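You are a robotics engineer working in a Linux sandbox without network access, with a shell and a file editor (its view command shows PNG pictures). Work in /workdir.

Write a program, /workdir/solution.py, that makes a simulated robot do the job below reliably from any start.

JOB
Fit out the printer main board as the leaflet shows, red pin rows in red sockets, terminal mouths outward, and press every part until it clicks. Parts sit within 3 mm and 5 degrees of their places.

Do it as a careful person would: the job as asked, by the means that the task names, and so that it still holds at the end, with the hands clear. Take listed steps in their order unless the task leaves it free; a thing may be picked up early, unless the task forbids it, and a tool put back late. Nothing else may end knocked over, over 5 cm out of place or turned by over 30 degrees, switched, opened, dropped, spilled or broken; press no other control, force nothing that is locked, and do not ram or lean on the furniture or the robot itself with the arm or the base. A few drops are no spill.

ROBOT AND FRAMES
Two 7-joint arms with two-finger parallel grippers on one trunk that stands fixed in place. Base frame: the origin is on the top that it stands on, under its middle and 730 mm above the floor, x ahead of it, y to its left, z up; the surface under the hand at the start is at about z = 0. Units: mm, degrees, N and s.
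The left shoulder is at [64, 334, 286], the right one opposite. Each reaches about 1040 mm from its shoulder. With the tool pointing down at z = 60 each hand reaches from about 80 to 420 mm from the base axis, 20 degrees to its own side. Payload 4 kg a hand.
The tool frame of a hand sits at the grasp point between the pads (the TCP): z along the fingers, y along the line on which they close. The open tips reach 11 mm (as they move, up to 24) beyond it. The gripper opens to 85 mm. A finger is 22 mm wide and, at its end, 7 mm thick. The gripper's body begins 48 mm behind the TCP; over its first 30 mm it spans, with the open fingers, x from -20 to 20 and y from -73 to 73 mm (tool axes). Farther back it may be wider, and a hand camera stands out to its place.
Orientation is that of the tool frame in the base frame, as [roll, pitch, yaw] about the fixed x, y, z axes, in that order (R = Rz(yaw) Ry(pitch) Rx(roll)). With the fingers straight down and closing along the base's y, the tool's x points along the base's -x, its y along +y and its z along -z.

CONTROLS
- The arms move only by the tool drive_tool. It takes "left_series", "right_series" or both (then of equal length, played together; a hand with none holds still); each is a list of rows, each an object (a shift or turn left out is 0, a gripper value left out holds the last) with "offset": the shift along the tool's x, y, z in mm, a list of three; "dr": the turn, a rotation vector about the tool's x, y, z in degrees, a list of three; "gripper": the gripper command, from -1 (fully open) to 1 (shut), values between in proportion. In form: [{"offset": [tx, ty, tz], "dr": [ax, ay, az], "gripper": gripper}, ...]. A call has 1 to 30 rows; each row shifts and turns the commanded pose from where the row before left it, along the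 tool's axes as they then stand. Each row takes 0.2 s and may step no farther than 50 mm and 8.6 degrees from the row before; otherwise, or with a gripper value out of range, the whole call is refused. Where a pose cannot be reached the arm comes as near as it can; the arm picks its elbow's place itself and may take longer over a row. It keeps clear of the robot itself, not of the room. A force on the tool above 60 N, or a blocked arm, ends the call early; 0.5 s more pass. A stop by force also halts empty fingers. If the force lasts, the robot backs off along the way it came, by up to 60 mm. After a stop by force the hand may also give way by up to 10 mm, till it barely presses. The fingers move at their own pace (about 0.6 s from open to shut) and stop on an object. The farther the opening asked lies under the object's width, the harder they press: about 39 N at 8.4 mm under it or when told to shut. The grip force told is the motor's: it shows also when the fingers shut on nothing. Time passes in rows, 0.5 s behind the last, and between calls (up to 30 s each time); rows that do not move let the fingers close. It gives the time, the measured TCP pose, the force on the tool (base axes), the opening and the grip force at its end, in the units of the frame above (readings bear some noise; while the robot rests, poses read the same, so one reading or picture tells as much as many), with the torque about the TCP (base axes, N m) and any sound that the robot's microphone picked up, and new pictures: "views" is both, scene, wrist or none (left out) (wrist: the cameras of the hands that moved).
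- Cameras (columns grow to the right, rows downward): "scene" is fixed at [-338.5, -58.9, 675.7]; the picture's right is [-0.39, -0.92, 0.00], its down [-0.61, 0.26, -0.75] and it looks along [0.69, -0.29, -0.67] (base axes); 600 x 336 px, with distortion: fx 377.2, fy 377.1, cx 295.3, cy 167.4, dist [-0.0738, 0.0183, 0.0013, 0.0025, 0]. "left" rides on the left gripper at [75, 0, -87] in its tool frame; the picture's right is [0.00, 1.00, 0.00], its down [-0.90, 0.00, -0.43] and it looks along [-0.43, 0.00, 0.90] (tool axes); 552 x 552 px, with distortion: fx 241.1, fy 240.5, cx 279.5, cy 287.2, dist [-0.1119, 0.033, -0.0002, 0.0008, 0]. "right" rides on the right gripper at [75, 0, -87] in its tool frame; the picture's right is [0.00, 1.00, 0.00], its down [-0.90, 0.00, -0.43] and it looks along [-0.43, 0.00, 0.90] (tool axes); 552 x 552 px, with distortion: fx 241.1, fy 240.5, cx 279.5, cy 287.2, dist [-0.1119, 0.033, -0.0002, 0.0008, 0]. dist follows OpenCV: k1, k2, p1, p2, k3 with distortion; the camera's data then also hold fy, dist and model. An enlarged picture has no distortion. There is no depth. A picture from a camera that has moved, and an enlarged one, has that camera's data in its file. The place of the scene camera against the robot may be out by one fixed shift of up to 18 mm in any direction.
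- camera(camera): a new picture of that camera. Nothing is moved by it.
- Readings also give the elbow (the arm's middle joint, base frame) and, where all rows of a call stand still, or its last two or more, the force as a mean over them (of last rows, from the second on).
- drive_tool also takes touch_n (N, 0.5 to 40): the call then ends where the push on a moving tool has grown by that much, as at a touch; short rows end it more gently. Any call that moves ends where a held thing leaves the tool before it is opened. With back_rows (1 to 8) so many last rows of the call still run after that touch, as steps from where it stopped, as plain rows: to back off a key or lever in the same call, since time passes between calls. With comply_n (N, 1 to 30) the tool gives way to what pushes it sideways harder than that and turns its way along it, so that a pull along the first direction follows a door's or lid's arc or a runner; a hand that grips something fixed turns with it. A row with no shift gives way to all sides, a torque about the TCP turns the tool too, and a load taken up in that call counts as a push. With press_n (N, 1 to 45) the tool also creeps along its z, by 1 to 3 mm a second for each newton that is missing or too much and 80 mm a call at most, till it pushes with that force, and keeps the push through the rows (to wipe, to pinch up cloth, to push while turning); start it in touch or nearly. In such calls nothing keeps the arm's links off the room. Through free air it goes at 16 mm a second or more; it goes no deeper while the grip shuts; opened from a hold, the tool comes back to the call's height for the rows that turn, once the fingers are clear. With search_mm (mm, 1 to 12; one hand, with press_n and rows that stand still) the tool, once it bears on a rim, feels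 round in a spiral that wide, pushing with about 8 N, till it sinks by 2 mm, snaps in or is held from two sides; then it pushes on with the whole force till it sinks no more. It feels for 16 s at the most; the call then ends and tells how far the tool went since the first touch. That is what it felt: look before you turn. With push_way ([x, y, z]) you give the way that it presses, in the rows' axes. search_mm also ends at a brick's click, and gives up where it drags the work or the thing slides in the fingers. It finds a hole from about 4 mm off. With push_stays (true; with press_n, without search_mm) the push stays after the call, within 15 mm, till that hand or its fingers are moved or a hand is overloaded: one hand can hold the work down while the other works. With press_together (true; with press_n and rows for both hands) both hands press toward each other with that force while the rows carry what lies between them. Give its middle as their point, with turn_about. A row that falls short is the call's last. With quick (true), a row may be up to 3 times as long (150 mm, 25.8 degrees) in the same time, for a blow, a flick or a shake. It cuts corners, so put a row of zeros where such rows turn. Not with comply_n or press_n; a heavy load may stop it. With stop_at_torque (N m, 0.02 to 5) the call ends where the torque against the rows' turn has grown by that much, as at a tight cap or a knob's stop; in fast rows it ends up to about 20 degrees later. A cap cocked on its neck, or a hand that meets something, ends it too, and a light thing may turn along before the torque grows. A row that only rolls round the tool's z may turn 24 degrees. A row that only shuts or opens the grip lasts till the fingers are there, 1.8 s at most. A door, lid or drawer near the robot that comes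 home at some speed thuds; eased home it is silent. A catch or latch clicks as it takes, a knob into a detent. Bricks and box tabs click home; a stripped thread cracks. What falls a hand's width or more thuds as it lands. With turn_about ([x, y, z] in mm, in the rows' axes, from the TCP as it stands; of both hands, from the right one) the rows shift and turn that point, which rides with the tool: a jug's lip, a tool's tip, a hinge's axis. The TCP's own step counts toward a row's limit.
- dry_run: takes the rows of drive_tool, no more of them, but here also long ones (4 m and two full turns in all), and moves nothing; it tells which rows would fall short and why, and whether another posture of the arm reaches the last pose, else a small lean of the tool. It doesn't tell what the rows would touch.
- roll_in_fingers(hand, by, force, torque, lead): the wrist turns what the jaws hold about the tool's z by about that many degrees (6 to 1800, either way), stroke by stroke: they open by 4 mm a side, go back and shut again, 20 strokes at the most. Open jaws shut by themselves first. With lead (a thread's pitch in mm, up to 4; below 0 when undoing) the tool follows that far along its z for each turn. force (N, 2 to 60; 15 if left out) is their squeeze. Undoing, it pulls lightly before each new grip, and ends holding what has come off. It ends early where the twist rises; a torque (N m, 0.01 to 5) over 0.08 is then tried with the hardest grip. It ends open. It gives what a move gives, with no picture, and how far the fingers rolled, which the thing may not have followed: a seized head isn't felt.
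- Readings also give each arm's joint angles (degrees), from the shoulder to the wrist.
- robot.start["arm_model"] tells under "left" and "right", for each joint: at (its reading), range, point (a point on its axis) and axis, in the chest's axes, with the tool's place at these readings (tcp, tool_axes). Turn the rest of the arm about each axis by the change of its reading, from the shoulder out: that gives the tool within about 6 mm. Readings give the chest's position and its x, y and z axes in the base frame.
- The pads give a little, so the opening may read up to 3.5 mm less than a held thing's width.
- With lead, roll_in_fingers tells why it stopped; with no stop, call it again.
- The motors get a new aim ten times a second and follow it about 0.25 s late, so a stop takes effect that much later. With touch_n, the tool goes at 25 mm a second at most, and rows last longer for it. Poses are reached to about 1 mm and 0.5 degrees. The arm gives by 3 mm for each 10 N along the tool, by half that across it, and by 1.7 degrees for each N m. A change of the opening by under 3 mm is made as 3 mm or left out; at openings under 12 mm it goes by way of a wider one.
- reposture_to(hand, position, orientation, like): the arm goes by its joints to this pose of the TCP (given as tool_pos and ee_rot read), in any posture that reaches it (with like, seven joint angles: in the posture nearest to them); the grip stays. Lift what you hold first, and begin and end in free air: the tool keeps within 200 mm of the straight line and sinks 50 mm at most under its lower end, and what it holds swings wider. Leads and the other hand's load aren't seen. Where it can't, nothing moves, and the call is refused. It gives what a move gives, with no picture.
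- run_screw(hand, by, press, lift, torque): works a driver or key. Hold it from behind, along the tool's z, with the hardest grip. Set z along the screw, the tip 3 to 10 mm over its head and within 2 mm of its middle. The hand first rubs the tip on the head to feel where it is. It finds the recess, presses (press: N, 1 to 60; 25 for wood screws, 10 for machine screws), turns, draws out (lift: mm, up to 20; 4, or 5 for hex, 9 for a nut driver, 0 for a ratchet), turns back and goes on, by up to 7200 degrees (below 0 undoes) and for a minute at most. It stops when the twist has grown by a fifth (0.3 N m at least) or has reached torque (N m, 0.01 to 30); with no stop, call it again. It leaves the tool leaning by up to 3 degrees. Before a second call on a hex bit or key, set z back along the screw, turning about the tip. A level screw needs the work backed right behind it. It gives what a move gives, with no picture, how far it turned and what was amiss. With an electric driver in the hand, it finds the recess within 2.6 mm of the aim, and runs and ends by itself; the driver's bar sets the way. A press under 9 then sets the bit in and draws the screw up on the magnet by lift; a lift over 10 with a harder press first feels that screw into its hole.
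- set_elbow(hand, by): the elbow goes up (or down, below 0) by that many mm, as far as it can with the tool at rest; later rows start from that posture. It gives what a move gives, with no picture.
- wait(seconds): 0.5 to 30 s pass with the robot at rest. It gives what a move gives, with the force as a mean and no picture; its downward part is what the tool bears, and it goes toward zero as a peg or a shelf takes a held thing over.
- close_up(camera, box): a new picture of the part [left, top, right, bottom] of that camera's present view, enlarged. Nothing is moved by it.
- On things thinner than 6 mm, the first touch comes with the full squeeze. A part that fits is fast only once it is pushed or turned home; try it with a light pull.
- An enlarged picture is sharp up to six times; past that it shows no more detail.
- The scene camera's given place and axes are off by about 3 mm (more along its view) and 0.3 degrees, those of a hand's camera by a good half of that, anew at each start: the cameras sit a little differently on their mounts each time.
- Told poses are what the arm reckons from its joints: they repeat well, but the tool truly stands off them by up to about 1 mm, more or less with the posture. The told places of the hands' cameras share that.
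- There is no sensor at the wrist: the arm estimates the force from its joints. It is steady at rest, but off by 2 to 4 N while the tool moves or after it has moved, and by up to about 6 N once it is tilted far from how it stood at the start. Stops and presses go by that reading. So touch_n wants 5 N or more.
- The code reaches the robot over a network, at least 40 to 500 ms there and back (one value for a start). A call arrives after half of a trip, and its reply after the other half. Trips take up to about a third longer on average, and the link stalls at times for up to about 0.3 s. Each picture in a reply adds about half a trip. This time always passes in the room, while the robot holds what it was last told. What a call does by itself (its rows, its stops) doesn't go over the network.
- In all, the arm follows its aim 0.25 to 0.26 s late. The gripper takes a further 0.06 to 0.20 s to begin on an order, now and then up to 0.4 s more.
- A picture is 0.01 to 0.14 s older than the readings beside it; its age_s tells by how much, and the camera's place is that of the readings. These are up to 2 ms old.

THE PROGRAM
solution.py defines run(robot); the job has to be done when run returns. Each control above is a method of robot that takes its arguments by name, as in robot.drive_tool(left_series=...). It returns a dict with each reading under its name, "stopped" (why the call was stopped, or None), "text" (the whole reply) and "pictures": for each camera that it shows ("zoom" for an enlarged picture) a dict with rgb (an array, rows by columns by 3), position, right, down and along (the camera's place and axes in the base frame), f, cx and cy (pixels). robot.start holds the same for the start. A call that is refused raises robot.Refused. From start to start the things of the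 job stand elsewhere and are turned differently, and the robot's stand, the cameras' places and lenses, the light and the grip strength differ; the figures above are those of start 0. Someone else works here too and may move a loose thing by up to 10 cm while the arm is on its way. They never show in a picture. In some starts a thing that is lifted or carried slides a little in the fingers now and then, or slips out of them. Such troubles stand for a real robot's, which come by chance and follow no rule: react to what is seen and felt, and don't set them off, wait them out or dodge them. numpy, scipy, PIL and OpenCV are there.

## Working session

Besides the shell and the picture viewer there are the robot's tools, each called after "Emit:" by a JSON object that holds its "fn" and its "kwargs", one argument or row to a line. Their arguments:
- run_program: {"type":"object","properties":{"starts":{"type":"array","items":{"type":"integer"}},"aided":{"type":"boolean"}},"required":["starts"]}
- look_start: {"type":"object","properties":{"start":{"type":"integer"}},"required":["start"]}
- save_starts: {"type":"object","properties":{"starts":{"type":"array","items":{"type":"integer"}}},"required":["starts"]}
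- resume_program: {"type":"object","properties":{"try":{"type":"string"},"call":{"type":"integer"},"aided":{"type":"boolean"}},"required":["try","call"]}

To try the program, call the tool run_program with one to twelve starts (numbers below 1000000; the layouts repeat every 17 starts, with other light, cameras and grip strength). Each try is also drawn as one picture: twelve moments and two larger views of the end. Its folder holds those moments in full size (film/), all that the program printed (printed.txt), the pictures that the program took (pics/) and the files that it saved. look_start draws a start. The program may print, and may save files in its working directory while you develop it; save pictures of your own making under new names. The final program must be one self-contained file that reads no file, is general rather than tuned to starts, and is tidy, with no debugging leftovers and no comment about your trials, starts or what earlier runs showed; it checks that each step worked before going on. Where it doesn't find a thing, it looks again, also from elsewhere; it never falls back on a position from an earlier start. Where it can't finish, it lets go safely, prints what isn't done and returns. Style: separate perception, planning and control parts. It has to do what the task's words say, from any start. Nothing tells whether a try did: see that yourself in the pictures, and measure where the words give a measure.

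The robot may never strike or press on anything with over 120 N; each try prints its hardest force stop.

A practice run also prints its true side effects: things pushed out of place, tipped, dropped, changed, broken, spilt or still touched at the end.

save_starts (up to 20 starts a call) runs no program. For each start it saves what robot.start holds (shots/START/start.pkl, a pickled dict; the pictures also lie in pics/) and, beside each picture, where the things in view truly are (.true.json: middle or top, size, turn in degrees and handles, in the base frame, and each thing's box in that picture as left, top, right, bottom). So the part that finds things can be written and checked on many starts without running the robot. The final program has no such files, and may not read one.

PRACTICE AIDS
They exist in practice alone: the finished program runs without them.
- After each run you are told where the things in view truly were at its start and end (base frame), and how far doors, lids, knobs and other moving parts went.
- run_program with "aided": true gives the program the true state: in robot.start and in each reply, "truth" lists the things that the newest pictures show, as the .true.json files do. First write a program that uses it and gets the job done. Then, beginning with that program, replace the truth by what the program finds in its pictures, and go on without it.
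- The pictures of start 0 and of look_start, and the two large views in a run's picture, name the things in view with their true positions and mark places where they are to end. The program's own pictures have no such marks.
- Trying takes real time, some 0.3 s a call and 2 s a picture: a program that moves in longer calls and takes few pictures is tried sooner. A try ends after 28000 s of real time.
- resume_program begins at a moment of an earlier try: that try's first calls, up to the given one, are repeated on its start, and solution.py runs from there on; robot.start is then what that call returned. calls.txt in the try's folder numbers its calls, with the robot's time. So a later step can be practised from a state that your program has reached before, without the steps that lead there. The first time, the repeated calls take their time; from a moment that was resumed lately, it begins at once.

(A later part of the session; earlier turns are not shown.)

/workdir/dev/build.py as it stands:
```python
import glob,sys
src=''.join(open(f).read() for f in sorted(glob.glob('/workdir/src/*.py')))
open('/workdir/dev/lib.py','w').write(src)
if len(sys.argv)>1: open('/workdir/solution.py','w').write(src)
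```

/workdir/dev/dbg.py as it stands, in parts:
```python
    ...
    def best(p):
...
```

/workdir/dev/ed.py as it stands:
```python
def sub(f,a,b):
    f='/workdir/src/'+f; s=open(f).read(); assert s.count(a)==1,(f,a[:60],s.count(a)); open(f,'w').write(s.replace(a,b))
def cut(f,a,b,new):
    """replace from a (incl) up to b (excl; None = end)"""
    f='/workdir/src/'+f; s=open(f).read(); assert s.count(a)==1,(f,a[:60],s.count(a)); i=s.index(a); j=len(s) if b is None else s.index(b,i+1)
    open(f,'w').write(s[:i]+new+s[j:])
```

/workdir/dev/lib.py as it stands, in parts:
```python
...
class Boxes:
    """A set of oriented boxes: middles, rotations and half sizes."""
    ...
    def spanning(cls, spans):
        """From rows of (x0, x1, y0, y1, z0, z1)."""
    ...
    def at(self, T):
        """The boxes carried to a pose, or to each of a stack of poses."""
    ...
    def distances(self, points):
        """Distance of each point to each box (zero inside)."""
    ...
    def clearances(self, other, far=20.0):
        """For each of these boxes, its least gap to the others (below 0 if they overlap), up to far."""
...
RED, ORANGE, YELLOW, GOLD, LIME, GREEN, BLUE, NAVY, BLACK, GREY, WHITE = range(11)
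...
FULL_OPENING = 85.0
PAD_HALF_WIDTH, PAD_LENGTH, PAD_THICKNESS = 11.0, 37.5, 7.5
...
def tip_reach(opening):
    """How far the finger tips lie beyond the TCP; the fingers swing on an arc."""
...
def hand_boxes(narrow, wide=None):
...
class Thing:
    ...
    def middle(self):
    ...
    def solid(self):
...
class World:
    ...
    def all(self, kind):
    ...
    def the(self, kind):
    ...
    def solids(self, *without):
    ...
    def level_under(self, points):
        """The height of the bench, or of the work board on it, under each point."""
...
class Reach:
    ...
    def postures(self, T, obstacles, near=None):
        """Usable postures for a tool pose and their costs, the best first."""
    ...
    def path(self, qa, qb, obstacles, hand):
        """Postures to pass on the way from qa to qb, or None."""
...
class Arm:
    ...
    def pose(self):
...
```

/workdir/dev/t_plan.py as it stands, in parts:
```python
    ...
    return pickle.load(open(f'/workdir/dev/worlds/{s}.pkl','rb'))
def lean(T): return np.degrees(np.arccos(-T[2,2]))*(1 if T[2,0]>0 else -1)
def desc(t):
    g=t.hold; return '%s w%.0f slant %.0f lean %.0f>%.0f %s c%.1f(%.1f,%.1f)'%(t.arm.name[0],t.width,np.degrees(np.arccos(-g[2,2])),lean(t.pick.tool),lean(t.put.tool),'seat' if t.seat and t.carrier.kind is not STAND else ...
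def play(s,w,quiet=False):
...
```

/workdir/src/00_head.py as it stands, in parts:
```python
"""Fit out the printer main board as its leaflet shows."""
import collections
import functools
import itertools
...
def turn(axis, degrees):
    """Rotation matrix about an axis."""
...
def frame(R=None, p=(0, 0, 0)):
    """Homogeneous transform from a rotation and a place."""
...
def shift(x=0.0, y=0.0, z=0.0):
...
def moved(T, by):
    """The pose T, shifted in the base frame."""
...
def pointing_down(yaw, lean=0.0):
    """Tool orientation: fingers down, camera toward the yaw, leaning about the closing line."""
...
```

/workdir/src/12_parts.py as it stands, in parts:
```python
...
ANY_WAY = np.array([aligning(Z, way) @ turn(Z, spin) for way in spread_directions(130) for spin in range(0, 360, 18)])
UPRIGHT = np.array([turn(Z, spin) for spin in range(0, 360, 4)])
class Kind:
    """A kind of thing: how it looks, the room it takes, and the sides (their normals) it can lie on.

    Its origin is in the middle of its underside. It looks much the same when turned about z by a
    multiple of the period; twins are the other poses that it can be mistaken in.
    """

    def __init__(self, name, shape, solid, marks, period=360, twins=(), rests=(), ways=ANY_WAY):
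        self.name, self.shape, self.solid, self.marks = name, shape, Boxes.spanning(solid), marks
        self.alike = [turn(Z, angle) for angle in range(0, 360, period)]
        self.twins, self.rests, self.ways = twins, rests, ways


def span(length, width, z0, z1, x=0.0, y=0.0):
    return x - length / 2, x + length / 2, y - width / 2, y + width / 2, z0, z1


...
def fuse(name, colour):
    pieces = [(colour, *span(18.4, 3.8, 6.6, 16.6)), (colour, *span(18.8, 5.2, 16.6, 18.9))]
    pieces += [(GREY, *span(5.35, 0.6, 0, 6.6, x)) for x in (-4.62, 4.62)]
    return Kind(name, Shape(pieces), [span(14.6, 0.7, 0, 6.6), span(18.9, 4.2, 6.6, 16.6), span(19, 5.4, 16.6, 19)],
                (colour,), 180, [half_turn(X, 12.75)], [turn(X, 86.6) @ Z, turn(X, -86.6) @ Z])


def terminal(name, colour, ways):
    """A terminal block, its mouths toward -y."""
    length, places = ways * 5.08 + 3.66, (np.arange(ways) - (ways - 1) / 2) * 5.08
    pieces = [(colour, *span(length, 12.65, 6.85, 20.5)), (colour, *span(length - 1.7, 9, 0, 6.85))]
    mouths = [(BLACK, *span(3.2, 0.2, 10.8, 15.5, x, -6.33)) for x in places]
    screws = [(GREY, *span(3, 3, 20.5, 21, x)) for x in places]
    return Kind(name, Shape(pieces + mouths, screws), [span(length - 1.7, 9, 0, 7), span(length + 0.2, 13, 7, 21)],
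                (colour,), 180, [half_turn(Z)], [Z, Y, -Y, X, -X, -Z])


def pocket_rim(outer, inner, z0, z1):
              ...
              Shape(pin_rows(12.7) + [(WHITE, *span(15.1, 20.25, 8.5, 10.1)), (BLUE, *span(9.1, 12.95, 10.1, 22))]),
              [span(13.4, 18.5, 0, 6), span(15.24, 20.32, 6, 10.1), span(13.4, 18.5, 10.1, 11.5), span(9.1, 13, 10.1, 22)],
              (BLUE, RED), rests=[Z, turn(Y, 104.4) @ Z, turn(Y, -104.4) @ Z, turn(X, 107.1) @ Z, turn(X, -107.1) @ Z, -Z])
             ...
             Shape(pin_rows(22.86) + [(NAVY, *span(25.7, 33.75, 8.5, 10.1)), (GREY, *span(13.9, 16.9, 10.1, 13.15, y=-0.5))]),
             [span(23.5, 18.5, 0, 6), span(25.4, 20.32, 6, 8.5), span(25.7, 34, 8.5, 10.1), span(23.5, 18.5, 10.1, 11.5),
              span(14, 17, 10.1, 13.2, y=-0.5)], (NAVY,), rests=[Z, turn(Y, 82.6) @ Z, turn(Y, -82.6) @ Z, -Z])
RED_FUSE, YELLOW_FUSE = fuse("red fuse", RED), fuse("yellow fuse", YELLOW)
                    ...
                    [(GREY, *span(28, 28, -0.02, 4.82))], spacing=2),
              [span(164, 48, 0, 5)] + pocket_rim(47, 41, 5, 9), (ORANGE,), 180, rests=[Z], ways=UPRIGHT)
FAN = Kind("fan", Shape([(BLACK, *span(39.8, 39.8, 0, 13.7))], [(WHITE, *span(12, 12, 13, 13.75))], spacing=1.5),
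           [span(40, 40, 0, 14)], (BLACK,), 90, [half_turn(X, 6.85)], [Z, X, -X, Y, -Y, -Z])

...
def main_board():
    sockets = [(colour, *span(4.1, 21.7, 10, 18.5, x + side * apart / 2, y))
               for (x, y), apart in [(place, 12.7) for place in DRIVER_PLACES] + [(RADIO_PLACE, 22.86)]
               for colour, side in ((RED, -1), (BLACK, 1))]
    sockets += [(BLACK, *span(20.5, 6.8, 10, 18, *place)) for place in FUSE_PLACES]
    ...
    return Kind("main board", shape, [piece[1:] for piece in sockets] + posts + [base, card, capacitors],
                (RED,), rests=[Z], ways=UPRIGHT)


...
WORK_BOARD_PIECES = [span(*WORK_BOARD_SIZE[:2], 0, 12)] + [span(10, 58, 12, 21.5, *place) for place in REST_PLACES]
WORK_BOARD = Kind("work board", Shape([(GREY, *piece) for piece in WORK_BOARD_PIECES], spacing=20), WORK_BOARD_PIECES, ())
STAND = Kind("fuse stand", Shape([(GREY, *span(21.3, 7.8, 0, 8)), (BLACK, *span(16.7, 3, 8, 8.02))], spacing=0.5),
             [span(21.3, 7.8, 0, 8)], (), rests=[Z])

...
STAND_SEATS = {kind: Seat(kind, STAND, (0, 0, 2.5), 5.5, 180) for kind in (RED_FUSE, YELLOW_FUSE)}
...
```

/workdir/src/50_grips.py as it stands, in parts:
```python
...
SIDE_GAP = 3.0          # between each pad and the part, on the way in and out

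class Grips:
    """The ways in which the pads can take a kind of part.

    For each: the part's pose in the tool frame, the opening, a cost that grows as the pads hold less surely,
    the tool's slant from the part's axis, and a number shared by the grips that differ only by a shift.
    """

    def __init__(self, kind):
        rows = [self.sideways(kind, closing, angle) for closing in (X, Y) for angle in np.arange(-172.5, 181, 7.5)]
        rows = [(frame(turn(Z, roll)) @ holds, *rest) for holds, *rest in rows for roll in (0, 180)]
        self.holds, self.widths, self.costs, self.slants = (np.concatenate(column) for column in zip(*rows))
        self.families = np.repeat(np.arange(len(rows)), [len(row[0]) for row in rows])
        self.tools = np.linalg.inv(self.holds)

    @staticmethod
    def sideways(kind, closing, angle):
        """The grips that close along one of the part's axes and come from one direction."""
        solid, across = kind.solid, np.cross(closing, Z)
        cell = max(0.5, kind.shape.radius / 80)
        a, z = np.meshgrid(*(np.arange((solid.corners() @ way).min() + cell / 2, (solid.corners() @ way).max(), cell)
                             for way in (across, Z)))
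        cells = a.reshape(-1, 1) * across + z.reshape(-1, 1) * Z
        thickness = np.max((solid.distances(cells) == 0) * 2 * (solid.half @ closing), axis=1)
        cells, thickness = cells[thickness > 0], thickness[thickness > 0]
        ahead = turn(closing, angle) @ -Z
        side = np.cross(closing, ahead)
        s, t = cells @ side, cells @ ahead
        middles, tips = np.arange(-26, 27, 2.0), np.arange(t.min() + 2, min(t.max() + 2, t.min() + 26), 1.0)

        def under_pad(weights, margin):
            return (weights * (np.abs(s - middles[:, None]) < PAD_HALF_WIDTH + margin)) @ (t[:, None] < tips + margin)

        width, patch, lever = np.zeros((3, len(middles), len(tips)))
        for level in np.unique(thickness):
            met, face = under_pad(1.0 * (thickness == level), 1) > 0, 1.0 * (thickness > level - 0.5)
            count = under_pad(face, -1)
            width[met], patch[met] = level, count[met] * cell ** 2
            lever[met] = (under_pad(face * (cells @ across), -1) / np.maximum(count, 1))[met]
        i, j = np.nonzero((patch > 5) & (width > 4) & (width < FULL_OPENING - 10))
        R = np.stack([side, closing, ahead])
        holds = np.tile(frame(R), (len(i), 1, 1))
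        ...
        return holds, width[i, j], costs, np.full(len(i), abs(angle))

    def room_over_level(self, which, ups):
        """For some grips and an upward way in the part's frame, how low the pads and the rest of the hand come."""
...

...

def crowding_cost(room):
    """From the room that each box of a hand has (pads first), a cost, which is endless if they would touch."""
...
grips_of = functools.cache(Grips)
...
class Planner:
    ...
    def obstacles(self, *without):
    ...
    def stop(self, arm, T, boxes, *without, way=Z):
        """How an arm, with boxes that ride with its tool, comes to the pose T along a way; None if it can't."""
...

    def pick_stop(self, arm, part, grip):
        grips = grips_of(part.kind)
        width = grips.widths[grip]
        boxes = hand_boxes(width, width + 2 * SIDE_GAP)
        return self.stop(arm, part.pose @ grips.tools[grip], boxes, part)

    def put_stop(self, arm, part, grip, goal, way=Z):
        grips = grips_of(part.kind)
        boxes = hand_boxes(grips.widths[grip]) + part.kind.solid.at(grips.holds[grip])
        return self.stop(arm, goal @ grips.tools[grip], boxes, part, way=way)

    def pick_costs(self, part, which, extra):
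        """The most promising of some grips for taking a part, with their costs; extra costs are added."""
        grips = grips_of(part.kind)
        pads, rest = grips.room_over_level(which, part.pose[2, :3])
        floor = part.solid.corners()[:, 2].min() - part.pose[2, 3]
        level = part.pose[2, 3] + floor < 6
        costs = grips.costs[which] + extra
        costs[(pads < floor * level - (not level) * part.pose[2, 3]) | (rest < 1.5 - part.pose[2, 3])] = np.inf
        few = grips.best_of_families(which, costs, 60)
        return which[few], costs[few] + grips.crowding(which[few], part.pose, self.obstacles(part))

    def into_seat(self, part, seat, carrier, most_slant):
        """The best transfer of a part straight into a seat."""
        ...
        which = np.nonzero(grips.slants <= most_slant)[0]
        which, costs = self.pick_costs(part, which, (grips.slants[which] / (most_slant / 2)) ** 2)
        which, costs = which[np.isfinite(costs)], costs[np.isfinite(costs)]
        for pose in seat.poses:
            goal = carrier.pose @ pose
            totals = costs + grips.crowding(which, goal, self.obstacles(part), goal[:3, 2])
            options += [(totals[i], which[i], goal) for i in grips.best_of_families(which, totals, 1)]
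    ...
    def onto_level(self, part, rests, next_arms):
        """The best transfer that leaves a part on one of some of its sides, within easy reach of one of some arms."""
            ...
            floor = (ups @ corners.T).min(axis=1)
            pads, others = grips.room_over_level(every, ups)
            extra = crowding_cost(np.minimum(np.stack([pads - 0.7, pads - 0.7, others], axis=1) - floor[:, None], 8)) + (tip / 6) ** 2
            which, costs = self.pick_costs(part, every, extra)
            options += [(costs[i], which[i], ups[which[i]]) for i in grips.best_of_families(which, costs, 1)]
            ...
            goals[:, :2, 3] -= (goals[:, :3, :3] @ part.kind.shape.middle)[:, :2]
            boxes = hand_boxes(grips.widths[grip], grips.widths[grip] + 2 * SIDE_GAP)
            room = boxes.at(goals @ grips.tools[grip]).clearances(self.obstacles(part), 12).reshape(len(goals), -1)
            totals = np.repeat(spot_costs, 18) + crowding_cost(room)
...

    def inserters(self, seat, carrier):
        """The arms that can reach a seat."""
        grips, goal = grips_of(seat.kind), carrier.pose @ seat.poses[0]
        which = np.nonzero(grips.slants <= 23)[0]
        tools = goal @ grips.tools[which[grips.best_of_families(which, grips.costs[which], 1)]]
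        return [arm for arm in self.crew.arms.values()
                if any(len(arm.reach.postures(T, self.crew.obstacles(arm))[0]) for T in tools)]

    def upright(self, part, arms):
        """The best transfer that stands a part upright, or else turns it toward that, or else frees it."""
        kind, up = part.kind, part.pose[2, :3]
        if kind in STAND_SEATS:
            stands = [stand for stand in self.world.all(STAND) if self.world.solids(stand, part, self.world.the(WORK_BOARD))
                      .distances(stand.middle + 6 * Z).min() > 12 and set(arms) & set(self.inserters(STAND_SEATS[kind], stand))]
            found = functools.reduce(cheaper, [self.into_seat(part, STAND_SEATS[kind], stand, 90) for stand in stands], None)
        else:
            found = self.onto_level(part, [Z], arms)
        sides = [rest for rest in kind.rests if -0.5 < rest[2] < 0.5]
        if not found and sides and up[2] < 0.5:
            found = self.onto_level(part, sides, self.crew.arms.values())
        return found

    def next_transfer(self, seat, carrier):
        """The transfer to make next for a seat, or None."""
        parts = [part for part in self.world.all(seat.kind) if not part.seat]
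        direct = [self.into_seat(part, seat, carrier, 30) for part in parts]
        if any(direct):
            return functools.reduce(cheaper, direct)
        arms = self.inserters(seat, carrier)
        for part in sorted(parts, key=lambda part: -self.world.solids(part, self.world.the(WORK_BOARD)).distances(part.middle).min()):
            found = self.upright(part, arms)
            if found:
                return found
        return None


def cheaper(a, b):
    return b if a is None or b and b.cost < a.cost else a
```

```bash
cd /workdir && export OMP_NUM_THREADS=1 && python3 - <<'E'
import sys; sys.path.insert(0,'dev')
from ed import *
f='12_parts.py'
cut(f,'    Its origin is in the middle','def span(','''    Its origin is in the middle of its underside. Its body may be gripped, its pins may not. It looks much the
    same when turned about z by a multiple of the period; twins are the other poses that it can be mistaken in.
    """

    def __init__(self, name, shape, body, pins=(), marks=(), period=360, twins=(), rests=(Z,), ways=ANY_WAY):
        self.name, self.shape, self.marks = name, shape, marks
        self.body, self.solid = Boxes.spanning(body), Boxes.spanning(list(body) + list(pins))
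        self.alike = [turn(Z, angle) for angle in range(0, 360, period)]
        self.twins, self.rests, self.ways = twins, rests, ways


''')
sub(f,"[span(14.6, 0.7, 0, 6.6), span(18.9, 4.2, 6.6, 16.6), span(19, 5.4, 16.6, 19)],","[span(18.9, 4.2, 6.6, 16.6), span(19, 5.4, 16.6, 19)], [span(14.6, 0.7, 0, 6.6)],")
sub(f,"[span(length - 1.7, 9, 0, 7), span(length + 0.2, 13, 7, 21)],","[span(length - 1.7, 9, 0, 7), span(length + 0.2, 13, 7, 21)], [],")
sub(f,"[span(13.4, 18.5, 0, 6), span(15.24, 20.32, 6, 10.1), span(13.4, 18.5, 10.1, 11.5), span(9.1, 13, 10.1, 22)],","[span(15.24, 20.32, 6, 10.1), span(9.1, 13, 10.1, 22)], [span(13.4, 18.5, 0, 11.5)],")
sub(f,"""[span(23.5, 18.5, 0, 6), span(25.4, 20.32, 6, 8.5), span(25.7, 34, 8.5, 10.1), span(23.5, 18.5, 10.1, 11.5),
              span(14, 17, 10.1, 13.2, y=-0.5)], (NAVY,),""","""[span(25.4, 20.32, 6, 8.5), span(25.7, 34, 8.5, 10.1), span(14, 18, 10.1, 13.2)], [span(23.5, 18.5, 0, 11.5)],
             (NAVY,),""")
sub(f,"pocket_rim(47, 41, 5, 9), (ORANGE,), 180, rests=[Z], ways=UPRIGHT)","pocket_rim(47, 41, 5, 9), [], (ORANGE,), 180, ways=UPRIGHT)")
sub(f,"[span(40, 40, 0, 14)], (BLACK,)","[span(40, 40, 0, 14)], [], (BLACK,)")
sub(f,"(RED,), rests=[Z], ways=UPRIGHT)","marks=(RED,), ways=UPRIGHT)")
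sub(f,"WORK_BOARD_PIECES, ())","WORK_BOARD_PIECES)")
sub(f,"[span(21.3, 7.8, 0, 8)], (), rests=[Z])","[span(21.3, 7.8, 0, 8)])")
f='50_grips.py'
cut(f,'class Grips:','def crowding_cost','''class Grips:
    """The ways in which the pads can take a kind of part.

    For each: the part's pose in the tool frame, the opening in the grip and on the way in, a cost that grows as the
    pads hold less surely, the tool's slant from the part's axis, and a family of grips that differ only by a shift.
    """

    def __init__(self, kind):
        rows = [self.from_side(kind, closing, angle) for closing in (X, Y) for angle in np.arange(-172.5, 181, 7.5)]
        rows = [(frame(turn(Z, roll)) @ holds, *rest) for holds, *rest in rows for roll in (0, 180)]
        self.holds, self.widths, self.openings, self.costs, self.slants = map(np.concatenate, zip(*rows))
        self.families = np.repeat(np.arange(len(rows)), [len(row[0]) for row in rows])
        self.tools = np.linalg.inv(self.holds)

    @staticmethod
    def from_side(kind, closing, angle):
        """The grips that close along one of the part's axes and come from one direction."""
        across, corners, cell = np.cross(closing, Z), kind.solid.corners(), max(0.5, kind.shape.radius / 80)
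        a, z = np.meshgrid(*(np.arange((corners @ way).min() + cell / 2, (corners @ way).max(), cell) for way in (across, Z)))
        cells = a.reshape(-1, 1) * across + z.reshape(-1, 1) * Z
        thickness, firm = (np.max((boxes.distances(cells) == 0) * 2 * (boxes.half @ closing), axis=1)
                           for boxes in (kind.solid, kind.body))
        ahead = turn(closing, angle) @ -Z
        side = np.cross(closing, ahead)
        s, t = cells @ side, cells @ ahead
        first, last = t[thickness > 0].min(), t[thickness > 0].max()
        middles, tips = np.arange(-26, 27, 2.0), np.arange(first + 2, min(last + 2, first + 26), 1.0)

        def under_pad(weights, margin):
            return (weights * (np.abs(s - middles[:, None]) < PAD_HALF_WIDTH + margin)) @ (t[:, None] < tips + margin)

        width, patch, lever = np.zeros((3, len(middles), len(tips)))
        for level in np.unique(thickness[thickness > 0]):
            met, face = under_pad(1.0 * (thickness == level), 1.7) > 0, 1.0 * (firm > level - 0.5)
            count = under_pad(face, -1)
            width[met], patch[met] = level, count[met] * cell ** 2
            lever[met] = (under_pad(face * (cells @ across), -1) / np.maximum(count, 1))[met]
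        i, j = np.nonzero((patch > 5) & (width < FULL_OPENING - 10))
        holds = np.tile(frame(np.stack([side, closing, ahead])), (len(i), 1, 1))
        holds[:, 0, 3], holds[:, 2, 3] = -middles[i], tip_reach(width[i, j]) - tips[j]
        centring = (middles[i] - kind.shape.middle @ side) / PAD_HALF_WIDTH
        costs = 25 / patch[i, j] + (lever[i, j] / 5) ** 2 + 0.5 * centring ** 2
        return holds, width[i, j], np.full(len(i), thickness.max() + 2 * SIDE_GAP), costs, np.full(len(i), abs(angle))

    def hand(self, grip, picking):
        """The room that the hand takes as it closes on the part, or as it lets go of it."""
        return hand_boxes(self.widths[grip], self.openings[grip] if picking else self.widths[grip] + 2 * SIDE_GAP)

    def by_width(self, which):
        """Masks that split some grips into groups of one width, each with one of its grips."""
        widths, first = np.unique(self.widths[which], return_index=True)
        return [(self.widths[which] == width, which[i]) for width, i in zip(widths, first)]

    def heights(self, which, ups):
        """For some grips and upward ways in the part's frame, how far above the part's origin each box of the hand is."""
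        result = np.zeros((len(which), len(hand_boxes(0))))
        for some, grip in self.by_width(which):
            holds, boxes = self.holds[which[some]], self.hand(grip, False)
            up = (holds[:, :3, :3] @ np.broadcast_to(ups, (len(which), 3))[some, :, None])[..., 0]
            result[some] = up @ boxes.middle.T - np.abs(up) @ boxes.half.T - np.sum(up * holds[:, :3, 3], axis=1)[:, None]
        return result

    def crowding(self, which, pose, obstacles, picking, way=Z):
        """For some grips on the part at a pose, a cost for the hand's nearness to things on its way in or out."""
        costs = np.zeros(len(which))
        near = obstacles[obstacles.distances(pose[:3, 3])[0] < 330]
        for group, grip in self.by_width(which):
            boxes = self.hand(grip, picking)
            for height in (0, 12, 30):
                some = np.nonzero(group & np.isfinite(costs))[0]
                room = boxes.at(moved(pose, height * way) @ self.tools[which[some]]).clearances(near, 6)
                costs[some] = np.maximum(costs[some], crowding_cost(room.reshape(len(some), len(boxes))))
        return costs

    def best_of_families(self, which, costs, count):
        """The places in a selection of grips of the few cheapest ones in each family, the cheapest first."""
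        order = np.lexsort((costs, self.families[which]))
        families = self.families[which[order]]
        order = order[(np.arange(len(order)) - np.searchsorted(families, families) < count) & np.isfinite(costs[order])]
        return order[np.argsort(costs[order])]


def lean_cost(uprightness):
    """A cost for the tool's lean, from its cosine."""
    return (np.degrees(np.arccos(np.clip(uprightness, -1, 1))) / 58) ** 6


''')
cut(f,'    def pick_stop(','    def into_seat(','''    def pick_stop(self, arm, part, grip):
        grips = grips_of(part.kind)
        return self.stop(arm, part.pose @ grips.tools[grip], grips.hand(grip, True), part)

    def put_stop(self, arm, part, grip, goal, way=Z):
        grips = grips_of(part.kind)
        boxes = grips.hand(grip, False) + part.kind.solid.at(grips.holds[grip])
        return self.stop(arm, goal @ grips.tools[grip], boxes, part, way=way)

    def pick_costs(self, part, which, extra):
        """The most promising of some grips for taking a part, with their costs; extra costs are added."""
        grips, up, corners = grips_of(part.kind), part.pose[2, :3], part.solid.corners()
        room = grips.heights(which, up) + part.pose[2, 3]
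        room[:, :2] -= self.world.level_under(corners).min()
        costs = grips.costs[which] + extra + lean_cost(-grips.tools[which, :3, 2] @ up)
        few = grips.best_of_families(which, costs + crowding_cost(room), 40)
        costs = costs[few] + grips.crowding(which[few], part.pose, self.obstacles(part), True)
        return which[few][np.isfinite(costs)], costs[np.isfinite(costs)]

''')
sub(f,'''        which, costs = self.pick_costs(part, which, (grips.slants[which] / (most_slant / 2)) ** 2)
        which, costs = which[np.isfinite(costs)], costs[np.isfinite(costs)]
''','''        over_rim = grips.heights(which, Z)[:, :2].min(axis=1) - seat.depth
        slants = grips.slants[which]
        which, costs = self.pick_costs(part, which, np.where(over_rim > 0, (3 * slants / most_slant) ** 2 / 2, np.inf))
''')
sub(f,"self.obstacles(part), goal[:3, 2])","self.obstacles(part), False, goal[:3, 2])")
sub(f,'''            pads, others = grips.room_over_level(every, ups)
            extra = crowding_cost(np.minimum(np.stack([pads - 0.7, pads - 0.7, others], axis=1) - floor[:, None], 8)) + (tip / 6) ** 2
''','''            room = grips.heights(every, ups) - floor[:, None]
            room[:, :2] -= 1
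            extra = crowding_cost(np.minimum(room, 8)) + lean_cost(-np.sum(ahead * ups, axis=1)) + (tip / 7) ** 2
''')
sub(f,"boxes = hand_boxes(grips.widths[grip], grips.widths[grip] + 2 * SIDE_GAP)\n            room = boxes.at(goals","room = grips.hand(grip, False).at(goals")
cut(f,'    def inserters(','def cheaper','''    def inserters(self, seat, carrier):
        """The arms that reach a seat best."""
        grips, goal = grips_of(seat.kind), carrier.pose @ seat.poses[0]
        which = np.nonzero(grips.slants <= 30)[0]
        which = which[grips.best_of_families(which, grips.costs[which], 1)]
        costs = {arm: min(min(arm.reach.postures(goal @ grips.tools[grip], self.crew.obstacles(arm))[1], default=np.inf)
                          + (grips.slants[grip] / 9) ** 2 for grip in which) for arm in self.crew.arms.values()}
        return [arm for arm, cost in costs.items() if cost < min(costs.values()) + 1]

    def upright(self, part, arms):
        """The best transfer that stands a part upright where one of some arms can take it."""
        if part.kind not in STAND_SEATS:
            return self.onto_level(part, [Z], arms)
        seat, found = STAND_SEATS[part.kind], None
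        for stand in self.world.all(STAND):
            free = self.world.solids(stand, part, self.world.the(WORK_BOARD)).distances(stand.middle + 6 * Z).min() > 8
            T = frame(pointing_down(225, 15), stand.middle + 35 * Z)
            if free and any(len(arm.reach.postures(T, self.world.room)[0]) for arm in arms):
                found = cheaper(found, self.into_seat(part, seat, stand, 90))
        return found

    def onto_side(self, part):
        """The best transfer that lays a part on a side in an open place, from where it can be turned upright."""
        sides = [rest for rest in part.kind.rests if abs(rest[2]) < 0.5]
        return self.onto_level(part, sides, self.crew.arms.values()) if sides else None

    def next_transfer(self, seat, carrier):
        """The transfer to make next for a seat, or None."""
        parts, arms = [part for part in self.world.all(seat.kind) if not part.seat], self.inserters(seat, carrier)
        for plan in (lambda part: self.into_seat(part, seat, carrier, 30), lambda part: self.upright(part, arms), self.onto_side):
            found = functools.reduce(cheaper, map(plan, parts), None)
            if found:
                return found
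        return None


''')
sub('00_head.py','import collections\n','')
E
sed -i 's/np.arccos(-T\[2,2\])/np.arccos(min(1,-T[2,2]))/; s/np.arccos(-g\[2,2\])/np.arccos(min(1,-g[2,2]))/; s/^    for k in set(KIT).*$//' dev/t_plan.py
python3 dev/build.py; timeout 550 python3 dev/t_plan.py 0
```

```text
0 stepper  t0 l w13 slant 0 lean 0>-0 seat c1.6(0.0,0.0) 1.3s
0 stepper  t0 l w13 slant 0 lean -0>-0 seat c1.7(0.5,0.0) 0.5s
0 stepper  t104 l w20 slant 68 lean -37>60 [180  22] c8.7(0.0,0.8) 1.0s | t0 l w13 slant 0 lean 0>-0 seat c1.5(0.0,0.0) 0.7s
0 stepper  t104 l w20 slant 112 lean 8>8 [175  11] c4.8(0.0,0.0) 3.4s | t104 r w20 slant 60 lean -44>56 [161  81] c8.5(0.0,0.0) 0.9s | t0 l w13 slant 0 lean 0>-0 seat c1.5(0.0,0.0) 0.6s
0 stepper  t180 r w15 slant 135 lean 45>-28 [590 -23] c6.4(2.2,0.0) 2.0s | t107 r w15 slant 105 lean 2>2 [570   2] c3.5(0.3,0.0) 2.0s | t107 r w15 slant 60 lean -47>56 [219  81] c7.4(0.0,0.3) 0.6s | t0 l w13 slant 0 lean -0>-0 seat c1.5(0.0,0.0) 0.8s
0 radio mo t0 l w34 slant 8 lean -8>-7 seat c3.4(0.0,0.0) 0.6s
0 red fuse t87 l w19 slant 45 lean 42>34 [112  16] c7.9(0.1,0.0) 1.2s | t87 l w19 slant 30 lean 57>-30 seat c11.6(0.0,0.0) 0.2s
0 yellow f t87 l w19 slant 82 lean -4>-0 [205  29] c4.7(0.0,0.0) 1.2s | t87 l w19 slant 82 lean -4>-0 [205  29] c4.8(0.0,0.0) 0.8s | t87 l w19 slant 82 lean -4>-0 [205  29] c4.8(0.0,0.0) 0.8s | t87 l w19 slant 82 lean -4>-0 [205  29] c4.8(0.0,0.0) 0.8s | t87 l w19 slant 82 lean -4>-0 [205  29] c4.8(0.0,0.0) 0.8s
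0 green te t90 r w24 slant 45 lean 45>-45 [120  21] c4.1(0.3,0.0) 1.0s | t0 l w13 slant 0 lean -0>-0 seat c2.6(0.0,0.0) 0.4s
0 orange t t90 l w14 slant 75 lean -15>67 [121   2] c8.9(0.0,0.0) 0.9s | t0 l w13 slant 0 lean -0>-0 seat c1.6(0.0,0.0) 0.4s
0 fan brid NONE [(array([185., -69.,  25.]), 0)]
0 fan t24 r w40 slant 23 lean 35>22 seat c6.1(1.2,2.2) 1.6s
0 transfers 24 time 25
```

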